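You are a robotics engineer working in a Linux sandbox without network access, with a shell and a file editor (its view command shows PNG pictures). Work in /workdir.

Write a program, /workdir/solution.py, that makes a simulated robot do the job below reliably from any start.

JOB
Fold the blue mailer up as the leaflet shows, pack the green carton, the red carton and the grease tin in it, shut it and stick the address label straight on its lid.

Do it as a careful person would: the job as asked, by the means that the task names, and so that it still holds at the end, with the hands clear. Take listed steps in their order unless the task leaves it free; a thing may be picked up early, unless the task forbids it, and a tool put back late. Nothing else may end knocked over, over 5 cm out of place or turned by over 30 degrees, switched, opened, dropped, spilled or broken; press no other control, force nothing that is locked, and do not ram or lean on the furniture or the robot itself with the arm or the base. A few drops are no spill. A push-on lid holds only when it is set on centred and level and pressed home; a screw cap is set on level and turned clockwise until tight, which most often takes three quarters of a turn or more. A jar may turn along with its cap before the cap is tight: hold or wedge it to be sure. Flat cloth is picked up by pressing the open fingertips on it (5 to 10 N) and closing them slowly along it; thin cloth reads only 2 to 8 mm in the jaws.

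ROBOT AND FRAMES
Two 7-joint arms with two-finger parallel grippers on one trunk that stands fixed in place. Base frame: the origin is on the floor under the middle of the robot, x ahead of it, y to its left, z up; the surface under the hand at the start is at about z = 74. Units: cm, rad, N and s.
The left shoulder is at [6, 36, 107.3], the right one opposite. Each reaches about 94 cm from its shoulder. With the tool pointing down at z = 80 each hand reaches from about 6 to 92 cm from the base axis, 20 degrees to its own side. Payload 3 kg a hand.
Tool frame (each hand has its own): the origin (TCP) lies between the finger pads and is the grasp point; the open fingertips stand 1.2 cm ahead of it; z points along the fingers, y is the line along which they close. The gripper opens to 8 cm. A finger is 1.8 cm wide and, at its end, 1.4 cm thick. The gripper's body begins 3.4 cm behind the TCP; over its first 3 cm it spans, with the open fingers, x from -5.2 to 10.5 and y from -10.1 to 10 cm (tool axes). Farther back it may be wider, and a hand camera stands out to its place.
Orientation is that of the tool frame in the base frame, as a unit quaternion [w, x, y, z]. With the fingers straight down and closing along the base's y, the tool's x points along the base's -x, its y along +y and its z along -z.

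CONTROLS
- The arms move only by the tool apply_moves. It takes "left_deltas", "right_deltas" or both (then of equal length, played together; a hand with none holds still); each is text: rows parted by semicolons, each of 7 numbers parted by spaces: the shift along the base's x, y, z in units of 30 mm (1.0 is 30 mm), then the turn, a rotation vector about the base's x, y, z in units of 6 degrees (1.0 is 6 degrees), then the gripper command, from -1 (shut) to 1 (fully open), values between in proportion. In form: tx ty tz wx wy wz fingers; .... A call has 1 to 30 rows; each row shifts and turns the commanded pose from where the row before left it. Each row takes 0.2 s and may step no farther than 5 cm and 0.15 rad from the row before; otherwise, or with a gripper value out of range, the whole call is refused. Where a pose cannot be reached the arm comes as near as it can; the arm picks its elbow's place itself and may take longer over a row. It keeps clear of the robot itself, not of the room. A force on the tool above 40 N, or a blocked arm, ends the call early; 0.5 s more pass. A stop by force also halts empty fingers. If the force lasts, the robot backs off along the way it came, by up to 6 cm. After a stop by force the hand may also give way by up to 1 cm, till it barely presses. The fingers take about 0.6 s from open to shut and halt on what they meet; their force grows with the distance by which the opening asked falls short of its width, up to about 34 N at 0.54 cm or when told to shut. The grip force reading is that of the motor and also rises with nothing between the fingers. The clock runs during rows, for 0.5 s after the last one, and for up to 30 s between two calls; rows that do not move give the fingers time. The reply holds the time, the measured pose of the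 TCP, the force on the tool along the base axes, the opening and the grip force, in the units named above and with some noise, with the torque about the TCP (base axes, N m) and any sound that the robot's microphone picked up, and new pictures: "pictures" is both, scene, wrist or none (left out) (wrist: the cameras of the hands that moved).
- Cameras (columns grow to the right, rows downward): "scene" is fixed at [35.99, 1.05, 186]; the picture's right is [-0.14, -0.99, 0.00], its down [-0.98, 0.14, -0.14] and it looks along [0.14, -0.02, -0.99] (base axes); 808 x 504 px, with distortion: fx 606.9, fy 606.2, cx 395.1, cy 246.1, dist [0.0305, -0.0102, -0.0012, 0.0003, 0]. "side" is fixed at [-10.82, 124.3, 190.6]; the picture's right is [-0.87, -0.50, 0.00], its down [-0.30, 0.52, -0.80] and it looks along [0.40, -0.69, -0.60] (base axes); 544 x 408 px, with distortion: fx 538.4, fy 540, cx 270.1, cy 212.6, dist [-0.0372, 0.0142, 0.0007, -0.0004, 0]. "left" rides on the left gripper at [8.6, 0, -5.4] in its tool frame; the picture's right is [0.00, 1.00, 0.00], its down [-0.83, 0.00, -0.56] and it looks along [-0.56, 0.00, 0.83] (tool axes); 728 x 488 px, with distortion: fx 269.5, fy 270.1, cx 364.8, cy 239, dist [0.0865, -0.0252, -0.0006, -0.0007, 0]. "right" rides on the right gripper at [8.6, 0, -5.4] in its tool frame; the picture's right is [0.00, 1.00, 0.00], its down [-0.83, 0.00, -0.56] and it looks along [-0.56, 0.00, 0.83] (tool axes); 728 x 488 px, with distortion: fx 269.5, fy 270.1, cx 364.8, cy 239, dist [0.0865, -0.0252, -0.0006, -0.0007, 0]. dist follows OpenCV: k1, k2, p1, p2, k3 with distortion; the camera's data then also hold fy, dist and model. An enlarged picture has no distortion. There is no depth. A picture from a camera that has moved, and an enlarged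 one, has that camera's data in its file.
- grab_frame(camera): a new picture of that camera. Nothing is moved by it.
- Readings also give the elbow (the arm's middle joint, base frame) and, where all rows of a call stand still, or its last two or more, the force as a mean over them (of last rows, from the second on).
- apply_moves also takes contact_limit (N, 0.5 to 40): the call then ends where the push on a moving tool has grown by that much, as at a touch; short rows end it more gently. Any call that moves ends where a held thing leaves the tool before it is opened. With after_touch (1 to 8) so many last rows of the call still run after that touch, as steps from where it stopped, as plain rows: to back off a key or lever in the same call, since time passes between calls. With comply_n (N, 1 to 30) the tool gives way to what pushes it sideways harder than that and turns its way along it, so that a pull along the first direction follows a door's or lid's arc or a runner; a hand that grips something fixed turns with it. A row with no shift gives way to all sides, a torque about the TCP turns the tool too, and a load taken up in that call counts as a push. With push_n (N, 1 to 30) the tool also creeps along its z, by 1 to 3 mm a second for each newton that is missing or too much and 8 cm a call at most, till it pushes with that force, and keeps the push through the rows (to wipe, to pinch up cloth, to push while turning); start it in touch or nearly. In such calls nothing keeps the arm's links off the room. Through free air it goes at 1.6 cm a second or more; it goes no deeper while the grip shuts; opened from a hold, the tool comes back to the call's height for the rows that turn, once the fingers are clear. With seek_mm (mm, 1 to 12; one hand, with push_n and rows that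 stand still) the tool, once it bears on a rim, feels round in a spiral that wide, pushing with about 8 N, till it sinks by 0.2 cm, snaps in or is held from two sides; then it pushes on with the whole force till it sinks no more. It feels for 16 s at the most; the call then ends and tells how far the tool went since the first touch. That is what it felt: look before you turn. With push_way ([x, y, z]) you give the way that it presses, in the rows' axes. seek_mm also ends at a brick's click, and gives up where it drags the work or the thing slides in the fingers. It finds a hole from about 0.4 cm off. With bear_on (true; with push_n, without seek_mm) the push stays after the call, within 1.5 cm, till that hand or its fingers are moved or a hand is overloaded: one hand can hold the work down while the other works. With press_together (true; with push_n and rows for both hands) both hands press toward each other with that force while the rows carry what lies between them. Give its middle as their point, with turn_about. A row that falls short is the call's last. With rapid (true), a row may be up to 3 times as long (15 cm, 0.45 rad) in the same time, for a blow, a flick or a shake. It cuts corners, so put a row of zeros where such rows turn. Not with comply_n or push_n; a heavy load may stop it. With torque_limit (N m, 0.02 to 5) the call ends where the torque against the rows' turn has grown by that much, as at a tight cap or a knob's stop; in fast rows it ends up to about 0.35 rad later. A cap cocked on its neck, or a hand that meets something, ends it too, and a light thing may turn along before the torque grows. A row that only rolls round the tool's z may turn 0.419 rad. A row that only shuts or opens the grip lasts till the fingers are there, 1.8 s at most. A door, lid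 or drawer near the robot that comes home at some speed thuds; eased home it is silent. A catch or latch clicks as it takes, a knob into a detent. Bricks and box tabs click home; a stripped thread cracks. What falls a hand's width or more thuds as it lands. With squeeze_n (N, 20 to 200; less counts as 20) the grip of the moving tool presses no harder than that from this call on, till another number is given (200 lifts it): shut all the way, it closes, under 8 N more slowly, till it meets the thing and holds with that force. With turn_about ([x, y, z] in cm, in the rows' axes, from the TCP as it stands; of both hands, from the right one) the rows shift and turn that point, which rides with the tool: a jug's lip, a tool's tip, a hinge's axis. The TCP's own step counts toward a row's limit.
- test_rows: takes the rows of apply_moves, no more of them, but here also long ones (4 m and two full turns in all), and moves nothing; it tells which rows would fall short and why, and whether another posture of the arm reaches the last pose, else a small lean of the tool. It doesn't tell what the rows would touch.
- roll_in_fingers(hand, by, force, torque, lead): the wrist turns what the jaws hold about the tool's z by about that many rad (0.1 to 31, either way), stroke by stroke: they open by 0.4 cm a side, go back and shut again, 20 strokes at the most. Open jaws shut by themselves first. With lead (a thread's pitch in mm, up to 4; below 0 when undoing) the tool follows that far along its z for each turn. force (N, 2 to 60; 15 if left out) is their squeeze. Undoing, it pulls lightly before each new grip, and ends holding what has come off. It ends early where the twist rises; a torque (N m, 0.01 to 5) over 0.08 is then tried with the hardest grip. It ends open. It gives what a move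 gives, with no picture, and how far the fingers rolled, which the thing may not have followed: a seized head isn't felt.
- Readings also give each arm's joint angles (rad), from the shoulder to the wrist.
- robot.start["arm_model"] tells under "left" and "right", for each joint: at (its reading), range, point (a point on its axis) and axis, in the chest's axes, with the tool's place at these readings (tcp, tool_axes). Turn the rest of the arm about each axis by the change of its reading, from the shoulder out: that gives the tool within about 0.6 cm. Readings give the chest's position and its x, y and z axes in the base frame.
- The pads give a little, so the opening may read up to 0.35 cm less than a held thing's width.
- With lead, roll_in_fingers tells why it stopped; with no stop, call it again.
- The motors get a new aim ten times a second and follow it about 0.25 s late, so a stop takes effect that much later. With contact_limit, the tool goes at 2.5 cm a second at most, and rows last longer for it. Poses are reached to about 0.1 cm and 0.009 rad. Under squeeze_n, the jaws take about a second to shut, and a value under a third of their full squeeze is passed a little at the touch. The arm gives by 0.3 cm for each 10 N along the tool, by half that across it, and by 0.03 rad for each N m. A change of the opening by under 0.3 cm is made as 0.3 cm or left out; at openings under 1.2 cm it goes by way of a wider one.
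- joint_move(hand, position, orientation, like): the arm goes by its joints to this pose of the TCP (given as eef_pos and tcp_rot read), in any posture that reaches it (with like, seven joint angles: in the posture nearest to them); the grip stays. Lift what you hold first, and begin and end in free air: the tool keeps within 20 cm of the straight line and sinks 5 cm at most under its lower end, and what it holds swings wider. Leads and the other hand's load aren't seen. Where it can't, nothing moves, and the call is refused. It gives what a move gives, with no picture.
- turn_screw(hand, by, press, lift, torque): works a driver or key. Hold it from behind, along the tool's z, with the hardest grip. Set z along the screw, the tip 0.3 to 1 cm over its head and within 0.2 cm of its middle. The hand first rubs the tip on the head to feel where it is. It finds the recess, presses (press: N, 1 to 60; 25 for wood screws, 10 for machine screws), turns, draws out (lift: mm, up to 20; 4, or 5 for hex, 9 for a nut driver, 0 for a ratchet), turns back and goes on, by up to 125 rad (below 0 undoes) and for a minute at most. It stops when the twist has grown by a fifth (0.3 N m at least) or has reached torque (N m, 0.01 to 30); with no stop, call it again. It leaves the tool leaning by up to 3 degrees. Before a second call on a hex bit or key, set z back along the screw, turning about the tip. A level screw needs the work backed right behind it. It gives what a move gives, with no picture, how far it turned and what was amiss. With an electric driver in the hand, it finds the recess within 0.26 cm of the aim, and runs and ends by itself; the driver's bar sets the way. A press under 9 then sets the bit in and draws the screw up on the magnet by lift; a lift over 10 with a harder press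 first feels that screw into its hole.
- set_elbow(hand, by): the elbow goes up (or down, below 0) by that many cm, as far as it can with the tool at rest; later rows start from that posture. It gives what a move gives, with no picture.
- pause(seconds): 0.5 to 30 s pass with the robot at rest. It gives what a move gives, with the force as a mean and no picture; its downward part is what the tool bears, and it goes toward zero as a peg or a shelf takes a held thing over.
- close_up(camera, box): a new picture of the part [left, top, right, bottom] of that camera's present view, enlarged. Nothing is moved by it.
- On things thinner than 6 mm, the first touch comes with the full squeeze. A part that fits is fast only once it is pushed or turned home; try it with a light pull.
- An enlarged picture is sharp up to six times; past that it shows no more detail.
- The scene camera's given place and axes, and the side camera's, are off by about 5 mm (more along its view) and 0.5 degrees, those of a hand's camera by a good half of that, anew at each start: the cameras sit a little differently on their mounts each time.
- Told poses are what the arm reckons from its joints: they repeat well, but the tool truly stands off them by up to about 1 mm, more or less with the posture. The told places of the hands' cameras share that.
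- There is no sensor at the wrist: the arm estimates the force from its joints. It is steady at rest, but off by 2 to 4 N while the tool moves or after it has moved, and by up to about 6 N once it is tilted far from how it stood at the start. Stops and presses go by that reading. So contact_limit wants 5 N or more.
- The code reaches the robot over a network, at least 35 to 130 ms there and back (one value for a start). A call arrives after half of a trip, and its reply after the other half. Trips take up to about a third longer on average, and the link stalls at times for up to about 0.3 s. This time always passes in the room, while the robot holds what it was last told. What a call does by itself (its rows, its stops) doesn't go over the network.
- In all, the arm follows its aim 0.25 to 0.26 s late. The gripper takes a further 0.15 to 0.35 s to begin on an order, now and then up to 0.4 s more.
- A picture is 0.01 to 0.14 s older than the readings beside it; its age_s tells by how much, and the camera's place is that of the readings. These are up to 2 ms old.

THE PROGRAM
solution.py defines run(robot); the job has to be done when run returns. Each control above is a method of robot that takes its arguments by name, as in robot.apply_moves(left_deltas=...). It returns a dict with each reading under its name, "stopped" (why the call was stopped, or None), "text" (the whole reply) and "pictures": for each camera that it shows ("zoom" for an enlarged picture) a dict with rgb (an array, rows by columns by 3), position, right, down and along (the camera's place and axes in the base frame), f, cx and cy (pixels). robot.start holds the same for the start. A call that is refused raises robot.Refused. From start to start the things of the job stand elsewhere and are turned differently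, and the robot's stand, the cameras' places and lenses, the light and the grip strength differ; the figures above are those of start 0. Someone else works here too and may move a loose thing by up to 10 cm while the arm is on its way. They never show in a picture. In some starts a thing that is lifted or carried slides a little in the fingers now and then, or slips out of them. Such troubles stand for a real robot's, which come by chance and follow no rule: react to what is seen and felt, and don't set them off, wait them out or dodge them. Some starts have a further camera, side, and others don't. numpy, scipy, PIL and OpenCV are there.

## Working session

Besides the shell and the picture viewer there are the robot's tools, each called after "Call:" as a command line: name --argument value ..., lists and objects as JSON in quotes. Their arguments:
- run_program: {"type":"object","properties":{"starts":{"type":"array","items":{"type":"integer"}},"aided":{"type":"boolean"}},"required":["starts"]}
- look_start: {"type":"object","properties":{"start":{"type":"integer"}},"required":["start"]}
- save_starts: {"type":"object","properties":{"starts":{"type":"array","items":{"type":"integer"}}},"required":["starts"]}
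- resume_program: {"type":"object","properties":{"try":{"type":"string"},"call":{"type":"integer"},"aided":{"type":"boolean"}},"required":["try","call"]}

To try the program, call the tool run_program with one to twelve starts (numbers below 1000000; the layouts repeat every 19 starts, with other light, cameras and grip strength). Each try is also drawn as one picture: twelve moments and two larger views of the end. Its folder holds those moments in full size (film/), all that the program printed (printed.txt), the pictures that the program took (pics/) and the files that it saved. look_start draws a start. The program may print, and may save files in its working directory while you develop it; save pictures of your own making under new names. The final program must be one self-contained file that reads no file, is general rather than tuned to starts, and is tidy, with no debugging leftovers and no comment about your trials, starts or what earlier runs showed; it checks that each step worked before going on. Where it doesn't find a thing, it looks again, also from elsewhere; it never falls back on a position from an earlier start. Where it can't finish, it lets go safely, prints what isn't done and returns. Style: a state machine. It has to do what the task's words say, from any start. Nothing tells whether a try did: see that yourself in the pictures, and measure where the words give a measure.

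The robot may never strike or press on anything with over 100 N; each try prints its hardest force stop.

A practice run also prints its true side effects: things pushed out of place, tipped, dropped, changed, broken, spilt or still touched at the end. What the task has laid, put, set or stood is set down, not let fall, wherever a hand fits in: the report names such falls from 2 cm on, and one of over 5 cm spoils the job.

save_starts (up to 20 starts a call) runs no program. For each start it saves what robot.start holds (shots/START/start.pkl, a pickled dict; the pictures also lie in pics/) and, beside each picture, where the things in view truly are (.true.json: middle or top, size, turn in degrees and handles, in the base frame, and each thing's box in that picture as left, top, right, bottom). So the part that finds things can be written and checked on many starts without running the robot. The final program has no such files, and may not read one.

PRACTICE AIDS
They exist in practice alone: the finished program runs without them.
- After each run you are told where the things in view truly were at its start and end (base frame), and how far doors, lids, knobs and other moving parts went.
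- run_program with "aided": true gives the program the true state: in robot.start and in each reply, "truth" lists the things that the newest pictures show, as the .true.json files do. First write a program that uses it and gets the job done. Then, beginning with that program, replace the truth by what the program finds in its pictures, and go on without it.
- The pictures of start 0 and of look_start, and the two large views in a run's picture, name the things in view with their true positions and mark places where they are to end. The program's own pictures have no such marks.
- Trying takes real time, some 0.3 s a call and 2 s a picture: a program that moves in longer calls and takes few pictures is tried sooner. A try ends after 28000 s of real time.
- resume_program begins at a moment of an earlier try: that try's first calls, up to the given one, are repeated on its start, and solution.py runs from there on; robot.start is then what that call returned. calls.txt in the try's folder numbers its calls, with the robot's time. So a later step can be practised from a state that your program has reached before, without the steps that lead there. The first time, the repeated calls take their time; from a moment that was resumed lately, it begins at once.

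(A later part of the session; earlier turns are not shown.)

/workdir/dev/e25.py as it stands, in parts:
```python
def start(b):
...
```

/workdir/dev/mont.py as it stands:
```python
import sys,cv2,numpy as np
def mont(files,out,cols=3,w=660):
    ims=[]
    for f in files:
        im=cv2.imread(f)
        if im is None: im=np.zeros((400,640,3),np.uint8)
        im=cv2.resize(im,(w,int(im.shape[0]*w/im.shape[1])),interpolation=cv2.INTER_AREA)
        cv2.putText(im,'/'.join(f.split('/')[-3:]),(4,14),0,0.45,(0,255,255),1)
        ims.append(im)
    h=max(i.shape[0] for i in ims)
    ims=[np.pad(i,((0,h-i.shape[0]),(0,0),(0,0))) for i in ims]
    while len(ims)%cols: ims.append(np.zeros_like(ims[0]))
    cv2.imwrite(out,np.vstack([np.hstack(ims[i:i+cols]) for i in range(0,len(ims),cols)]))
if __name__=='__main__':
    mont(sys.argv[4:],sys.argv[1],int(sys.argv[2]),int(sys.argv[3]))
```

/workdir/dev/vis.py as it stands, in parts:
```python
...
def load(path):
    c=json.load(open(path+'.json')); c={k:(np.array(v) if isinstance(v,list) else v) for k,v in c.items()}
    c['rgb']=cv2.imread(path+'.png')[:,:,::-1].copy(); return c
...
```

```bash
cd /workdir; for n in 25 26 27 28 29 30 31 34 36 37 38 39; do echo "=== e$n"; cat dev/e$n.py; done
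```

```text
=== e25
def start(b):
    c=b.truth['blue mailer']['centre']; lay=int(np.argmin([np.hypot(c[0]-x,c[1]-y) for x,y in CENTRES])); edge=EDGES[lay]
    park(b); M=find(b,flat=True); M=M.side(1 if M.yaw<-90 else -1); y0=M.o[1]
    push_to_edge(b,M,edge)
    M=find(b,M.s,flat=True)
    front_wall(b,M)
    park(b); M=find(b,M.s)
    N=Fm(48,y0,-90,M.s)
    p,R=grip_front(b,M,87,0,-3)
    carry(b,M,N,p,R); let_go(b,N,p,R); park(b); N=find(b,1)
    p,R=grip_front(b,N,87,20,-6.5)
    back_crease(b,N,p,R,87)
    back_wall(b,N,p,R)
    park(b); N=find(b,-1)
    p,R=grip_front(b,N,89,15,-5.5)
    M=Fm(58.5,y0,-90,-1); carry(b,N,M,p,R,1.5); peek(b,'scene')
    ears(b,M,89,74)
    side_wall(b,M,p,R)
    return M
def main(b):
    M=start(b)
    b.strict=False
    def o(u,z,ro,g,n=3): return tip((u,0,z),hand(-90,0,ro),g,n,(0,0,1.28))
    def sh(r,t): peek(b,M.work,None,'%s grip %.1f'%(t,r['left_grip_force']))
    sh(go(b,M,o(9.5,3,0,1.0,10)),'shut')
    sh(go(b,M,[o(9.5,2.8,0,1.0,10),o(9.5,1.9,0,1.0,8),o(9.5,1.9,0,1.0,2)]),'down')
    sh(go(b,M,o(9.5,2.8,0,1.5,3)),'open')
    sh(go(b,M,o(9.5,2.8,0,5,5)),'open')
    peek(b,M.work,'s9')
=== e26
def main(b):
    M=Fm(58.5,2.74,-90,-1); b.g['left']=2.4
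    lock(b,M)
    go(b,M,aid=[(A(-20,8,22),hand(180),0)])
    park(b); N=find(b,1,'f1')
    p,R=grip_front(b,N,89,15,-5.5)
    M=Fm(58.5,16,-90,1); carry(b,N,M,p,R,1.5); peek(b,'scene')
    ears(b,M,89,84)
    side_wall(b,M,p,R,False)
    let_go(b,M,p,R); park(b); find(b,1,'f2')
=== e27
def main(b):
    M=Fm(58.5,16,-90,1); p,R=grip_pose(89,15,-5.5); b.joints=True
    ears(b,M,89,90)
    side_wall(b,M,p,R,False)
    let_go(b,M,p,R); park(b); find(b,1,'f2')
=== e28
def main(b):
    N=find(b,1); b.joints=True
    p,R=grip_front(b,N,89,15,-5.5)
    M=Fm(57,0,-90,1); carry(b,N,M,p,R,1.5); let_go(b,M,p,R); park(b); M=find(b,1)
    pack(b,M,'green carton',2.9,.65,2.55,.95,.85); park(b,'left'); M=find(b,1)
    pack(b,M,'red carton',-2.9,.65,2.55,.95,.85); park(b,'left'); M=find(b,1)
    pack(b,M,'grease tin',0,-.3,2.6,0,.95); park(b,'left'); M=find(b,1,'f3')
=== e29
def main(b):
    M=find(b,1); b.joints=True
    up=anchor(b,M); peek(b,M.aid,'a1')
    wing(b,M)
    go(b,M,aid=up); park(b); M=find(b,-1)
    up=anchor(b,M); peek(b,M.aid,'a2')
    wing(b,M)
    tuck(b,M)
    go(b,M,aid=up+[(A(-25,-12,18),hand(-120),3.4)])
    nose(b,M)
    close(b,M)
    park(b); find(b,1,'f4')
=== e30
def main(b):
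    M=Fm(57.08,-.47,-91.8,-1)
    nose(b,M)
    close(b,M)
    park(b); find(b,1,'f4')
=== e31
def main(b):
    M=find(b,-1); R=hand(-90)
    f=lambda v,z,n=3: tip((0,v,z),R,8,n)
    go(b,M,[f(-4,14),f(-3.6,10.8)]); peek(b,M.work,'p0')
    for v,z in ((-3.9,9),(-4.1,8),(-4.1,7.5),(-4.1,7.3),(-4.1,7.1),(-4.1,6.95),(-4.1,6.8)):
        r=go(b,M,[f(v,z)]); log(z,r['left_force'],where(b,M,M.work)); peek(b,M.work)
        if r['left_force'][2]>15: break
    go(b,M,[f(-4.1,8),f(-4.1,14)]); peek(b,M.work,'p1')
    b.call('pause',seconds=20); peek(b,M.work)
    park(b); find(b,1,'f4')
=== e34
def see(b,n,d=2,r=4.5):
    b.truth={}; b.zoom_at('right',b.pose('right')[0]+b.pose('right')[1]@A(0,0,d),r,n); t=b.truth.get('address label'); log('   ',n,t and [t[k] for k in t if k not in('name','size','box')])
def main(b):
    b.joints=True; M=Fm(56.1,-.53,-91.8,1)
    L=Fm(48.1,-36.6,-85,1); al=58; R=Rx(90-al)@hand(0)
    f=lambda v,z,g,n=3: tip((0,v,z),R,g,n,(0,g/2,1.28))
    go(b,L,[tip((0,4,17),hand(0,-35),3),tip((0,2,16),Rx(90-al)@hand(0,-35),3),f(-4.6,11,3,1),f(-4.8,8,3,2),f(-4.5,6.5,3,2)],step=4.5,ang=.145)
    go(b,L,[f(-3.4,6.5,3,4)]); see(b,'l1')
    go(b,L,[f(-3.2,7.3,2.2,4)]); see(b,'l2')
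    go(b,L,[f(-2.7,8.1,1.6,4)]); see(b,'l3')
    go(b,L,[f(-2.2,8.8,1.3,4)]); see(b,'l4')
    go(b,L,[f(-2.2,8.8,0,5)]); see(b,'l5')
    go(b,L,[f(-1.4,11,0,6),f(2,16,0,8)]); see(b,'l6',3,6)
    W=Rx(50)@hand(0)
    go(b,M,[tip((2,-3,18),R),tip((2,-3,15),W)]); see(b,'l7',3,6)
    b.zoom_at('scene',M.p(2,0,12),10,'l8')
=== e36
def see(b,M,n,cam='right'):
    b.truth={}; b.zoom_at(cam,M.p(2,0,7.5),6,n); t=b.truth.get('address label'); log('   ',n,t and (M.inv(t['centre']),[t[k] for k in t if k not in('name','size','box','centre')]),angs(b)[-30:])
def main(b):
    b.joints=True; M=Fm(56.1,-.53,-91.8,1); b.g['right']=0
    W=Rx(55)@hand(0); f=lambda v,z,g=0,n=3: tip((2,v,z),W,g,n,(0,g/2,1.28))
    P=hand(90,30); d=lambda z,n=3,v=2.8: tip((2,v,z),P,2.4,n,(.85,0,1.28))
    go(b,M,[f(-.9,12.5),f(-.9,11.2,n=5)],[tip((-12,8,22),hand(135),2.4),d(14,1,6)]); see(b,M,'l1')
    go(b,M,[f(-1.55,10,n=4),f(-1.85,9.1,n=4)]); see(b,M,'l2')
    go(b,M,[f(-2.0,8.4,n=4)]); see(b,M,'l3')
    go(b,M,aid=[d(8),d(7.2),d(6.65,8)]); see(b,M,'l4')
    go(b,M,[f(-2.0,8.4,1.5,5)]); see(b,M,'l5')
    go(b,M,[f(-2.5,8.4,1.5,3),f(-3.2,8.4,1.5,3)]); see(b,M,'l6')
    go(b,M,[f(-4.2,8.4,1.5,3),f(-6,8.6,1.5,3)]); see(b,M,'l7')
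    go(b,M,[f(-9,14,1.5),tip((16,-6,22),hand(0),1.5)],[d(8),d(14)]); see(b,M,'l8','left')
=== e37
def see(b,M,n,cam='left'):
    b.truth={}; b.zoom_at(cam,M.p(2,0,7.5),7,n); t=b.truth.get('address label'); log('   ',n,t and (M.inv(t['centre']),[t[k] for k in t if k not in('name','size','box','centre')]),[b.truth.get('blue mailer '+k,{}).get('now') for k in('lid','tuck flap')])
def main(b):
    M=Fm(56.1,-.56,-91.8,-1); R=hand(-90)
    f=lambda v,z,g,n=3: tip((-2,v,z),R,g,n)
    def home():
        go(b,M,[f(-4.1,10,8),f(-4.1,8,8),f(-4.1,6.8,8,6)]); see(b,M,None)
        go(b,M,[f(-4.1,7.4,8,4),f(-4.1,10,8)]); see(b,M,None)
    go(b,M,[f(-4,14,8)]); home()
    for v in (3,0,-3):
        go(b,M,[f(v,9,2.2,4),f(v,7.4,2.2),f(v,6.8,2.2,4)]); see(b,M,None)
        go(b,M,[f(v,7.4,2.2,4),f(v,9,2.2)]); see(b,M,None)
    home(); b.call('pause',seconds=20); see(b,M,'l1')
    park(b); b.zoom_at('scene',M.p(0,0,7),9,'l2'); b.zoom_at('side',M.p(0,0,5),9,'l3')
=== e38
def see(b,M,tag,cam='left'):
    b.truth={}; b.snap(cam); log('   ',tag,[b.truth.get('blue mailer '+k,{}).get('now') for k in('lid','tuck flap','back wall','front wall')])
def main(b):
    M=Fm(56.1,-.56,-91.8,-1); R=hand(-90)
    f=lambda v,z,g,n=3: tip((0,v,z),R,g,n)
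    go(b,M,[f(-4,14,8)]); see(b,M,'start')
    for v,z,g,t in((-4.1,6.8,8,0),(0,6.8,8,0),(3,6.8,2,0),(3,6.6,2,0),(-4.1,6.8,8,0),(-4.1,6.4,8,0),(-4.1,6.8,8,15),(-4.1,6.0,8,3)):
        go(b,M,[f(v,9,g,2),f(v,7.4,g),f(v,z,g,4)]); see(b,M,(v,z))
        if t: b.call('pause',seconds=t)
        go(b,M,[f(v,7.4,g,4),f(v,9,g)]); see(b,M,'up')
=== e39
import pickle
def main(b):
    D={'truth':dict(b.truth),'pics':[]}
    def keep(tag,cam,p):
        D['pics'].append((tag,cam,p,b.pose(cam) if cam in('left','right') else None))
        for k,t in b.truth.items(): D['truth'][k]=t
    for c,p in b.r.start['pictures'].items(): keep('start',c,p)
    x0,y0=b.truth['blue mailer']['centre'][:2]
    Q=Rz(-90)
    b.move(left=(A(58,38,108),Q@hand(180,22)),right=(A(58,-38,108),Q@hand(0,22)),step=4.5,ang=.14)
    keep('park','scene',b.snap('scene'))
    keep('parkz','scene',b.zoom_at('scene',A(x0+8,y0,74),30))
    for h in('left','right'): keep('park',h,b.snap(h))
    b.move(left=(A(x0+14,y0+20,100),Q@hand(90)),right=(A(x0+14,y0-20,100),Q@hand(90)),step=4.5,ang=.14)
    for h in('left','right'): keep('back',h,b.snap(h))
    T=D['truth']; c=np.array(T['red carton']['centre']); t=T['address label']; L=Fm(*t['centre'][:2],t['yaw'])
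    b.move(left=(A(c[0],c[1],92),DOWN,6.2),right=L.wp(tip((0,-2,16),hand(0),3)),step=4.5,ang=.14)
    for h in('left','right'): keep('over',h,b.snap(h))
    yaw=(T['red carton']['yaw']+110)%180-110
    b.move(left=(A(c[0],c[1],83),Rz(yaw)@DOWN,6.2),right=L.wp(tip((0,-4,12),Rx(15)@hand(0),3)),step=4.5,ang=.14)
    for h in('left','right'): keep('near',h,b.snap(h))
    pickle.dump(D,open('data.pkl','wb'))
```

```bash
cd /workdir; cat dev/plan.py dev/vis.py dev/layouts.py dev/b.sh dev/lg.sh dev/last.sh; cat dev/kin.py; ls start0/pics; ls runs | tail -12
```

```text
import os,sys,itertools
os.chdir('/tmp')
exec(open('/workdir/dev/lib.py').read()); exec(open('/workdir/dev/geo.py').read()); exec(open('/workdir/dev/st.py').read())
_PP={}
def panel_pts(n,s=.6):
    if n not in _PP:
        poly=np.array(PANEL[n][3]); out=[]
        for a,c in zip(poly,np.roll(poly,-1,0)):
            k=max(1,int(np.linalg.norm(c-a)/.3)); out+=[a+(c-a)*i/k for i in range(k)]
        lo,hi=poly.min(0),poly.max(0)
        for x in np.arange(lo[0],hi[0],s):
            for y in np.arange(lo[1],hi[1],s):
                if cv2.pointPolygonTest(poly.astype(np.float32),(float(x),float(y)),False)>0: out.append((x,y))
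        _PP[n]=np.c_[np.array(out),np.full(len(out),.15)]
    return _PP[n]
def cloud(ang,names):
    P=[];L=[]
    for n in names:
        R,t=placed(n,ang); q=panel_pts(n)@R.T+t; P.append(q); L+=[n]*len(q)
    return np.vstack(P).astype(np.float32),np.array(L)
BOX={'body':((-2.2,2.2),(-10.2,10.2),(-11,-3.4)),'block':((-5.3,-2.2),(-1.5,1.5),(-9.2,-4.6)),'cam':((7.4,11.1),(-2.2,2.2),(-9.5,-6.3)),'cam2':((8.5,9.8),(-2.2,2.2),(-6.3,-5.2)),'brk':((2,8),(-1,1),(-11.5,-9.5)),'link7':((-4.3,4.3),(-4.3,4.3),(-26,-11))}
def boxes(g,sides=(1,-1)):
    B=dict(BOX)
    for s in sides:
        B['fin%d'%s]=((-.87,.87),tuple(sorted((s*g/2,s*(g/2+1.45)))),(-.67,1.28))
        B['fla%d'%s]=((-1,1),tuple(sorted((s*g/2,s*(g/2+2.1)))),(-1.6,-.67))
        B['flb%d'%s]=((-1,1),tuple(sorted((s*g/2,s*(g/2+2.8)))),(-3.4,-1.6))
    a=np.array(list(B.values()),np.float32)
    return list(B),a.mean(2),(a[...,1]-a[...,0])/2
_BX={}
def sdf(p,R,g,P,sides=(1,-1),L=None):
    if (g,sides) not in _BX: _BX[g,sides]=boxes(g,sides)
    N,c,h=_BX[g,sides]
    q=((P-p.astype(np.float32))@R.astype(np.float32)); d=np.abs(q[:,None]-c)-h
    D=np.sqrt((np.maximum(d,0)**2).sum(-1))+np.minimum(d.max(-1),0)-.15
    if L is None: return D.min()
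    i,j=np.unravel_index(D.argmin(),D.shape); return round(float(D[i,j]),2),N[j],str(L[i])
_CO=np.array(list(itertools.product((-1,1),repeat=3)))
def floor_gap(p,R,g):
    if (g,(1,-1)) not in _BX: _BX[g,(1,-1)]=boxes(g)
    N,c,h=_BX[g,(1,-1)]
    return (p[2]+c@R[2]-h@np.abs(R[2])).min()
def hand_cloud(w):
    return (np.vstack(list(hand_pts(w[2]).values()))[::3]@w[1].T+w[0]).astype(np.float32)
import numpy as np, cv2, json, pickle
def load(path):
    c=json.load(open(path+'.json')); c={k:(np.array(v) if isinstance(v,list) else v) for k,v in c.items()}
    c['rgb']=cv2.imread(path+'.png')[:,:,::-1].copy(); return c
def project(c,P):
    d=np.asarray(P,float)-c['position']; z=d@c['along']; x=d@c['right']/z; y=d@c['down']/z
    if c.get('dist') is not None:
        k1,k2,p1,p2,k3=c['dist']; r=x*x+y*y; g=1+r*(k1+r*(k2+r*k3))
        x,y=x*g+2*p1*x*y+p2*(r+2*x*x), y*g+p1*(r+2*y*y)+2*p2*x*y
    return np.stack([c['cx']+c['f']*x,c['cy']+c.get('fy',c['f'])*y],-1)
def rect(c,o,eu,ev,ur,vr,res):
    u=np.arange(ur[0],ur[1],res); v=np.arange(vr[1],vr[0],-res)
    P=np.array(o)+u[None,:,None]*np.array(eu)+v[:,None,None]*np.array(ev)
    m=project(c,P).astype(np.float32)
    return cv2.remap(c['rgb'],m[...,0],m[...,1],cv2.INTER_CUBIC)
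import json,glob,numpy as np
EDGES={0:28.5,1:25.5,2:38,3:24,4:29.5,5:29,6:43.5,7:34,8:40,9:29,10:40,11:25.5,12:39.5,13:39.5,14:34.5,15:39,16:34,17:34.5,18:40}
def layout(i):
    T={}
    for f in glob.glob('/workdir/shots/%d/pics/*.true.json'%i):
        d=json.load(open(f))
        for t in (d if isinstance(d,list) else d.get('things',d)): T[t['name']]=t
    return T
if __name__=='__main__':
    for i in range(19):
        T=layout(i); g=lambda n:(T[n]['centre'][:2]+[T[n].get('yaw')]) if n in T else None
        print(i,EDGES[i],*[g(n) for n in('blue mailer','order board','address label','mailer leaflet','orange towel','teal swim shirt')])
    print([T.get(n) for n in('mailer leaflet',)],[layout(i).get('mailer leaflet') for i in range(19) if 'mailer leaflet' in layout(i)][:1])
#!/bin/bash
cat /workdir/dev/lib.py /workdir/dev/geo.py "$@" > /workdir/solution.py
#!/bin/bash
grep -v '^#[0-9]* t=[0-9.]* \(| [lr] e0\.[0-2][0-9] F-\?[0-5],-\?[0-5],-\?[0-5] o[0-9.]* el[-0-9,]* \)*$' ${1:-$(dev/last.sh)}/log.txt | cut -c1-${2:-190}
#!/bin/bash
ls -d /workdir/runs/* | tail -1
import pickle
_S=pickle.load(open('/workdir/shots/0/start.pkl','rb'))
def rod(a,t):
    K=np.array([[0,-a[2],a[1]],[a[2],0,-a[0]],[-a[1],a[0],0]]); return np.eye(3)+np.sin(t)*K+(1-np.cos(t))*K@K
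class Arm:
    def __init__(s,h,S=_S):
        m=S['arm_model'][h]; s.at=np.array(m['at']); s.rg=np.array(m['range']); c=np.array(S['chest position'])
        s.pt=np.array(m['point'])+c; s.ax=np.array(m['axis']); s.ax/=np.linalg.norm(s.ax,axis=1)[:,None]; s.tcp=np.array(m['tcp'])+c; s.R=np.array(m['tool_axes']).T
    def fk(s,q):
        R=np.eye(3); t=np.zeros(3); P=[];Z=[]
        for i in range(7):
            P.append(R@s.pt[i]+t); Z.append(R@s.ax[i])
            Q=rod(s.ax[i],q[i]-s.at[i]); t=t+R@(s.pt[i]-Q@s.pt[i]); R=R@Q
        return R@s.tcp+t,R@s.R,np.array(P),np.array(Z)
    def ik(s,p,R,q,it=60,pull=0):
        q=np.array(q,float); q0=q.copy(); lo,hi=s.rg[:,0]+.05,s.rg[:,1]-.05
        for k in range(it):
            a,Q,P,Z=s.fk(q); e=np.r_[(p-a)/30,Rot.from_matrix(R@Q.T).as_rotvec()]
            if np.abs(e).max()<1e-3: return q
            J=np.vstack([np.cross(Z,a-P).T/30,Z.T])
            d=np.linalg.solve(J.T@J+2e-3*np.eye(7),J.T@e); n=q+d; sat=(n<lo)|(n>hi)
            if sat.any(): J=J*~sat; d=np.linalg.solve(J.T@J+2e-3*np.eye(7),J.T@e)
            q=np.clip(q+d*min(1,.5/max(1e-9,np.abs(d).max())),lo,hi)
        return None
    def margin(s,q): return np.minimum(q-s.rg[:,0],s.rg[:,1]-q).min()
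000_left.json
000_left.png
000_right.json
000_right.png
000_scene.json
000_scene.png
000_side.json
000_side.png
078_start0
079_start0
080_start0
081_start0
082_start0
083_start19
083_start20
083_start21
083_start22
083_start25
083_start28
084_start0
```

View /workdir/start0/pics/000_scene.png

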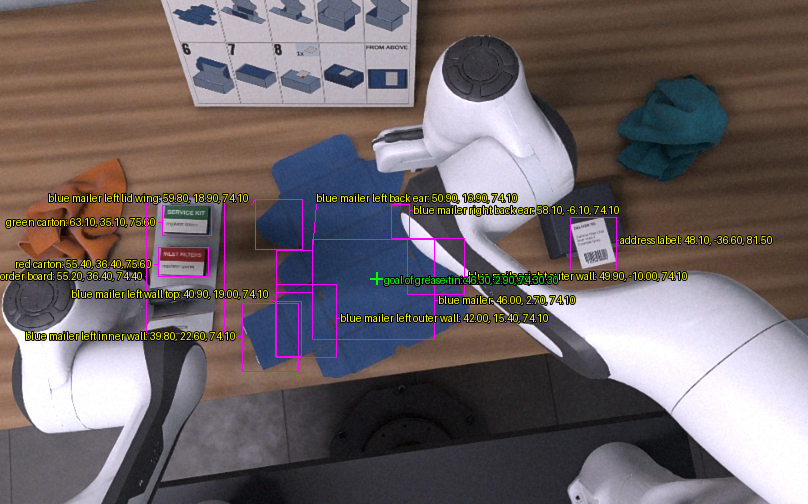

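```bash
cd /workdir; ls runs/00[2-5]*/ | head -60; find . -iname '*leaf*' | head; ls v | head -50
```

```text
runs/002_start0/:
a_scene.json
a_scene.png
a_zoom.json
a_zoom.png
b_right.json
b_right.png
b_zoom0.json
b_zoom0.png
b_zoom1.json
b_zoom1.png
b_zoom2.json
b_zoom2.png
b_zoom3.json
b_zoom3.png
b_zoom4.json
b_zoom4.png
c_right.json
c_right.png
calls.txt
d_right.json
d_right.png
film
film.png
pics
printed.txt
solution.py

runs/003_start0/:
calls.txt
film
film.png
h0.json
h0.png
h0b.json
h0b.png
h1.json
h1.png
h1b.json
h1b.png
h2.json
h2.png
h2b.json
h2b.png
log.txt
pics
printed.txt
solution.py

runs/004_start9/:
calls.txt
film
film.png
log.txt
pics
printed.txt
s0_scene.json
s0_scene.png
s0_side.json
s0_side.png
b_right.png
b_zoom0.png
b_zoom1.png
b_zoom2.png
b_zoom3.png
b_zoom4.png
blank.png
m1.png
m2.png
```

```bash
cd /workdir; python3 dev/mont.py v/m1.png 2 760 runs/002_start0/b_zoom1.png runs/002_start0/b_zoom2.png runs/002_start0/b_zoom3.png runs/002_start0/b_zoom4.png; cat runs/084_start0/printed.txt | head; cat dev/e40.py
```

```text
def main(b):
    park(b); M=find(b,1,flat=True); R=hand(-90)
    f=lambda z,n=1: tip((0,0,z),R,8,n)
    go(b,M,[f(10)])
    for z in (.15,.0,-.2):
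        go(b,M,down(f,.3,z)); N=Fm(M.o[0]-3,M.o[1]+1,M.yaw-6)
        go(b,N,[f(z,12)]); go(b,N,[f(.8,3),f(5)]); log('want',N.o,N.yaw); M=find(b,1,flat=True)
```

View /workdir/v/m1.png

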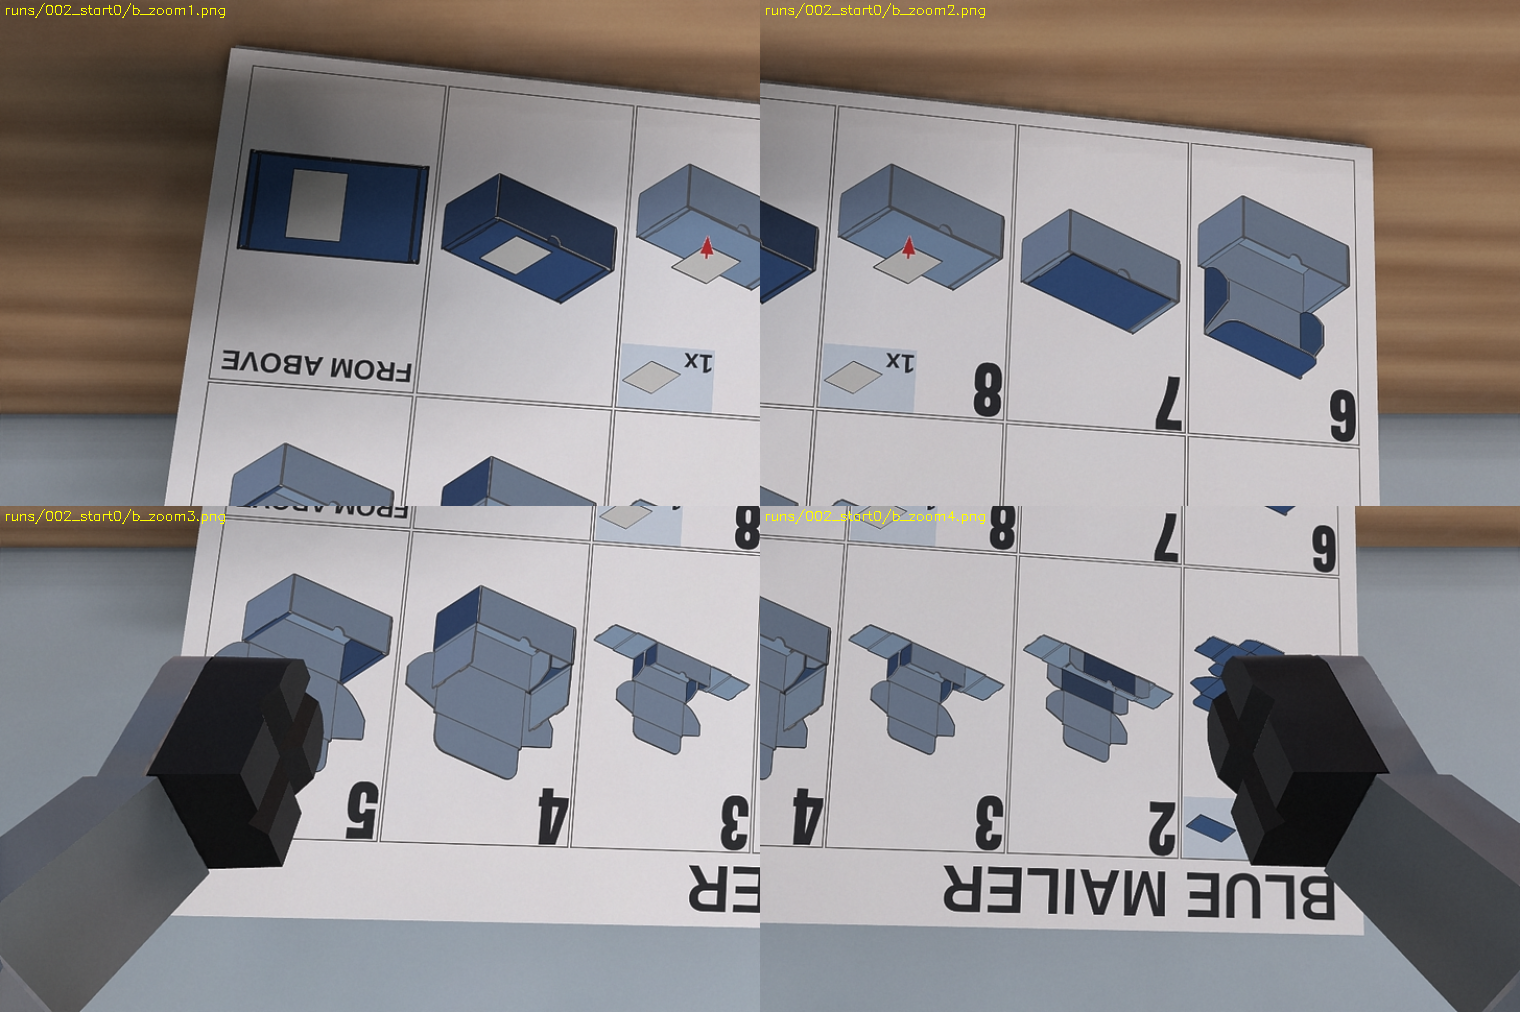

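```bash
cd /workdir; df -h . | tail -1; du -sh runs; ls runs/083_start19/pics | head -30; cat runs/083_start19/calls.txt | cut -c1-150 | head -20; cat runs/083_start19/pics/*zoom*.json | head -c 900; echo; python3 dev/layouts.py | cut -c1-200
```

```text
/dev/vda        252G  2.7G   79G   4% /
1.2G	runs
000_left.json
000_left.png
000_right.json
000_right.png
000_scene.json
000_scene.png
000_side.json
000_side.png
002_scene.json
002_scene.png
003_zoom.json
003_zoom.png
004_left.json
004_left.png
005_right.json
005_right.png
007_left.json
007_left.png
008_right.json
008_right.png
011_left.json
011_left.png
012_right.json
012_right.png
014_left.json
014_left.png
015_right.json
015_right.png
1 3.0 s apply_moves
2 3.0 s grab_frame
3 3.1 s close_up
4 3.2 s grab_frame
5 3.3 s grab_frame
6 6.3 s apply_moves
7 6.3 s grab_frame
8 6.4 s grab_frame
9 11.6 s apply_moves
10 11.7 s grab_frame
11 11.8 s grab_frame
12 14.9 s apply_moves
13 15.0 s grab_frame
14 15.1 s grab_frame
{"position": [36.53, 1.63, 186.09], "right": [-0.1846, -0.9828, 0.0], "down": [-0.9759, 0.1833, -0.118], "along": [0.116, -0.0218, -0.993], "f": 959.3, "cx": 440.1, "cy": 284.9, "age_s": 0.12}
0 28.5 [46.0, 2.7, -73.0] [55.2, 36.4, -100.0] [48.1, -36.6, -85.0] None None None
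1 25.5 [43.3, -1.0, -92.0] [41.1, 29.6, -87.0] [39.4, -39.8, -73.0] None [59.7, 51.0, None] None
2 38 [50.7, -6.4, -97.0] [59.4, 26.9, 86.0] [62.2, -43.7, -81.0] None None None
3 24 [35.5, 7.5, -100.0] [42.5, 39.8, -81.0] [45.2, -30.9, -99.0] None [59.7, 61.0, None] None
4 29.5 [41.6, -3.1, -74.0] [56.9, 31.3, 96.0] [45.9, -39.8, -90.0] None None None
5 29 [46.9, 9.5, -95.0] None [48.2, -30.2, -97.0] None None None
6 43.5 [56.3, 16.5, -111.0] None [63.2, -23.8, -121.0] None None None
7 34 [51.0, 11.7, -63.0] [66.5, 42.5, 79.0] [49.0, -30.3, -67.0] None None None
8 40 [56.4, 8.1, -94.0] [58.3, 46.4, -177.0] [64.0, -29.9, -85.0] None None None
9 29 [46.0, 3.1, -100.0] [47.3, 34.5, -85.0] [47.0, -31.1, -101.0] None [64.8, 56.0, None] None
10 40 [56.6, -2.1, -100.0] [57.3, 30.2, -90.0] [54.9, -37.3, -99.0] None None None
11 25.5 [38.0, 4.2, -73.0] [40.3, 34.6, -94.0] [47.4, -32.6, -116.0] None None None
12 39.5 [55.1, -4.8, -95.0] [57.7, 26.5, 96.0] [56.4, -44.8, -79.0] None None None
13 39.5 [52.3, -2.0, -116.0] [62.5, 27.8, 83.0] [54.0, -44.9, -76.0] None None None
14 34.5 [51.8, -2.1, -97.0] [49.5, 42.6, -32.0] [59.1, -28.8, -100.0] None None None
15 39 [58.1, -3.0, -80.0] [56.0, 34.7, 177.0] [64.0, -36.3, -88.0] None None None
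16 34 [47.3, 5.5, -108.0] [58.0, 36.8, -110.0] [53.1, -34.6, -90.0] None None None
17 34.5 [46.3, 6.4, -72.0] [53.1, 41.6, -96.0] [50.1, -26.1, -121.0] None None None
18 40 [51.8, -6.1, -64.0] [57.1, 27.6, -91.0] [58.6, -43.2, -100.0] None None None
[None] []
```

```bash
cd /workdir; python3 - <<'E'
import pickle,numpy as np
np.set_printoptions(precision=1,suppress=True,linewidth=200)
for i in range(19):
    S=pickle.load(open('shots/%d/start.pkl'%i,'rb'))
    p=S['pictures']['scene']
    print(i,np.array(S['left_eef_pos']),np.array(S['right_eef_pos']),np.round(S['right_tcp_rot'],2),S['chest position'][2],np.array(p['position']),round(p['f']),p['rgb'].shape[:2],S['pictures']['left']['rgb'].shape[:2],round(S['pictures']['left']['f']),'side' in S['pictures'])
print([k for k in S], [k for k in p])
D=pickle.load(open('runs/083_start19/data.pkl','rb'))
for k,t in D['truth'].items():
    if 'ear' not in k and 'wall' not in k: print({a:b for a,b in t.items() if a!='box'})
E
grep -h "click" runs/06[45]*/log.txt | cut -c1-260 | head -5
```

```text
0 [44.9 33.5 99.3] [ 59.2 -10.6 106.8] [0. 0. 1. 0.] 107.3 [ 36.    1.1 186. ] 607 (504, 808) (488, 728) 270 True
1 [ 55.5  40.5 100.9] [ 55.3 -15.6 101.8] [-0. -0.  1.  0.] 107.3 [ 57.1   0.3 189.8] 562 (504, 808) (488, 728) 270 True
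2 [ 59.6  23.  102.7] [ 62.2 -19.  105.6] [ 0. -0.  1.  0.] 107.3 [ 47.6 -13.4 183.9] 452 (504, 808) (488, 728) 270 True
3 [ 45.1  44.  105.4] [ 61.8  -4.1 104.7] [ 0. -0.  1.  0.] 107.3 [ 31.2  15.4 187.2] 541 (504, 808) (488, 728) 270 True
4 [ 42.9  28.6 105.7] [ 66.5 -13.4 102.9] [0. 0. 1. 0.] 107.3 [ 42.2  -6.8 188. ] 527 (504, 808) (488, 728) 270 True
5 [ 41.5  33.9 105.6] [ 61.1  -1.8 101.1] [0. 0. 1. 0.] 107.32 [ 35.    4.1 186.6] 605 (504, 808) (488, 728) 270 True
6 [ 51.6  42.  108.1] [48.1 -6.3 99.8] [0. 0. 1. 0.] 107.29 [ 53.5   8.8 182.7] 525 (504, 808) (488, 728) 270 True
7 [43.8 45.2 98.3] [ 48.   -7.5 105.3] [0. 0. 1. 0.] 107.3 [ 38.7  -0.  183.3] 430 (504, 808) (488, 728) 270 True
8 [46.8 33.4 99.5] [ 50.9  -7.5 101.7] [ 0. -0.  1.  0.] 107.3 [ 46.5  11.3 190. ] 586 (504, 808) (488, 728) 270 True
9 [53.  43.7 98.6] [ 48.2  -5.4 104.6] [ 0. -0.  1.  0.] 107.3 [ 10.5  13.2 214.7] 684 (504, 808) (488, 728) 270 True
10 [59.3 27.3 98.1] [ 53.2 -16.2 102.2] [ 0. -0.  1.  0.] 107.33 [ 33.8 -17.6 182.2] 418 (504, 808) (488, 728) 270 True
11 [ 43.2  30.2 103.3] [ 54.5  -9.5 102.2] [0. 0. 1. 0.] 107.31 [ 35.4 -14.6 183.2] 560 (504, 808) (488, 728) 270 True
12 [ 47.2  23.5 102.1] [ 49.9 -12.9 103. ] [ 0. -0.  1. -0.] 107.32 [ 35.3   5.  182.2] 412 (504, 808) (488, 728) 270 True
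13 [62.4 25.8 99.1] [ 49.  -20.4 103. ] [ 0. -0.  1.  0.] 107.29 [ 41.4 -21.7 184.7] 367 (504, 808) (488, 728) 270 True
14 [ 45.7  30.1 103. ] [ 48.4  -4.  100.8] [0. 0. 1. 0.] 107.31 [ 70.4  36.4 215.9] 635 (504, 808) (488, 728) 270 True
15 [ 56.7  29.3 103.3] [ 49.3 -14.8 104.5] [0. 0. 1. 0.] 107.31 [ 36.  -15.6 184.8] 515 (504, 808) (488, 728) 270 True
16 [45.6 28.2 99.9] [ 40.6  -6.  107.1] [0. 0. 1. 0.] 107.29 [ 38.6  -5.  185.2] 401 (504, 808) (488, 728) 270 True
17 [ 42.9  45.7 101.2] [ 48.   -7.5 101.9] [ 0. -0.  1.  0.] 107.3 [ 40.1  -2.3 185.2] 359 (504, 808) (488, 728) 270 True
18 [ 46.7  27.  105.1] [ 53.7 -16.  108.2] [0. 0. 1. 0.] 107.31 [ 21.8  -9.9 178. ] 583 (504, 808) (488, 728) 270 True
['stopped', 'text', 'clock', 'left_eef_pos', 'left_tcp_rot', 'left_force', 'left_torque', 'left_opening', 'left_grip_force', 'left_joint angles', 'left_elbow', 'right_eef_pos', 'right_tcp_rot', 'right_force', 'right_torque', 'right_opening', 'right_grip_force', 'right_joint angles', 'right_elbow', 'chest position', 'chest axes', 'pictures', 'arm_model'] ['position', 'right', 'down', 'along', 'f', 'cx', 'cy', 'fy', 'dist', 'model', 'age_s', 'rgb']
{'name': 'blue mailer', 'centre': [46.0, 2.7, 74.1], 'size': [19.6, 11.3, 0.3], 'yaw': -73.0, 'tilt': 0, 'foot_top_z': [74.0, 74.3]}
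{'name': 'green carton', 'centre': [63.1, 35.1, 75.6], 'size': [8.0, 5.0, 1.6], 'yaw': -100.0, 'tilt': 0, 'foot_top_z': [74.8, 76.4]}
{'name': 'blue mailer inside', 'top': [46.3, 2.9, 74.3], 'size': [15.2, 8.6], 'yaw': -73.0}
{'name': 'red carton', 'centre': [55.4, 36.4, 75.6], 'size': [8.0, 5.0, 1.6], 'yaw': -100.0, 'tilt': 0, 'foot_top_z': [74.8, 76.4]}
{'name': 'grease tin', 'centre': [47.9, 37.7, 75.6], 'size': [5.0, 5.0, 1.6], 'yaw': -100.0, 'tilt': 0, 'foot_top_z': [74.8, 76.4]}
{'name': 'address label', 'centre': [48.1, -36.6, 81.5], 'size': [6.0, 8.0, 0.0], 'yaw': -85.0, 'tilt': 0, 'foot_top_z': [81.4, 81.6]}
{'name': 'order board', 'centre': [55.2, 36.4, 74.4], 'size': [12.0, 25.0, 0.8], 'yaw': -100.0, 'tilt': 0, 'foot_top_z': [74.0, 74.8]}
{'name': 'orange towel', 'centre': [64.8, 56.0, 75.9], 'corners': [[56.2, 59.6, 74.3], [72.0, 46.3, 74.4], [77.1, 47.5, 74.3], [62.3, 65.4, 76.1]], 'top_z': 79.5, 'own_corners': [[61.8, 51.2, 74.3], [56.2, 59.6, 74.3], [59.7, 60.9, 78.0], [77.1, 47.5, 74.3]], 'lies_open': 0.36}
{'name': 'blue mailer left lid wing', 'centre': [59.8, 18.9, 74.1], 'handles': [[60.1, 21.7, 74.1]], 'moves': 'turns', 'axis': [0.95, 0.3, 0.0], 'pivot': [60.4, 16.4, 74.1], 'now': 0.0, 'shut_open': [90.0, 0.0]}
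{'name': 'blue mailer right lid wing', 'centre': [66.5, -2.7, 74.1], 'handles': [[68.3, -4.8, 74.1]], 'moves': 'turns', 'axis': [-0.95, -0.3, 0.0], 'pivot': [65.6, -0.3, 74.1], 'now': 0.0, 'shut_open': [90.0, 0.0]}
{'name': 'label feeder', 'centre': [52.4, -36.2, 77.7], 'size': [12.0, 11.8, 7.5], 'yaw': -85.0, 'tilt': 0, 'foot_top_z': [74.0, 81.5]}
{'name': 'teal swim shirt', 'centre': [68.7, -57.9, 77.2], 'corners': [[58.8, -53.5, 74.2], [75.8, -67.9, 74.4], [78.8, -63.0, 74.4], [64.0, -46.2, 74.8]], 'top_z': 85.1, 'own_corners': [[76.6, -57.5, 74.1], [69.4, -58.3, 74.1], [63.8, -48.1, 74.1], [74.2, -65.6, 74.1]], 'lies_open': 0.21, 'neck': [60.3, -55.7, 74.5]}
{'name': 'blue mailer lid', 'centre': [63.2, 8.1, 74.1], 'moves': 'turns', 'axis': [0.3, -0.95, 0.0], 'pivot': [57.9, 6.5, 74.1], 'now': -0.0, 'shut_open': [90.0, 0.0]}
#11 t=264.3 | l e0.21 F-1,0,4 o1.28 el21,13  heard: click, click
#36 t=356.4 | r e0.26 F-1,-2,7 o1.28 el34,-24 j0.2,1.0,0.7,1.5,-0.8,1.1,1.1  heard: click, click
```

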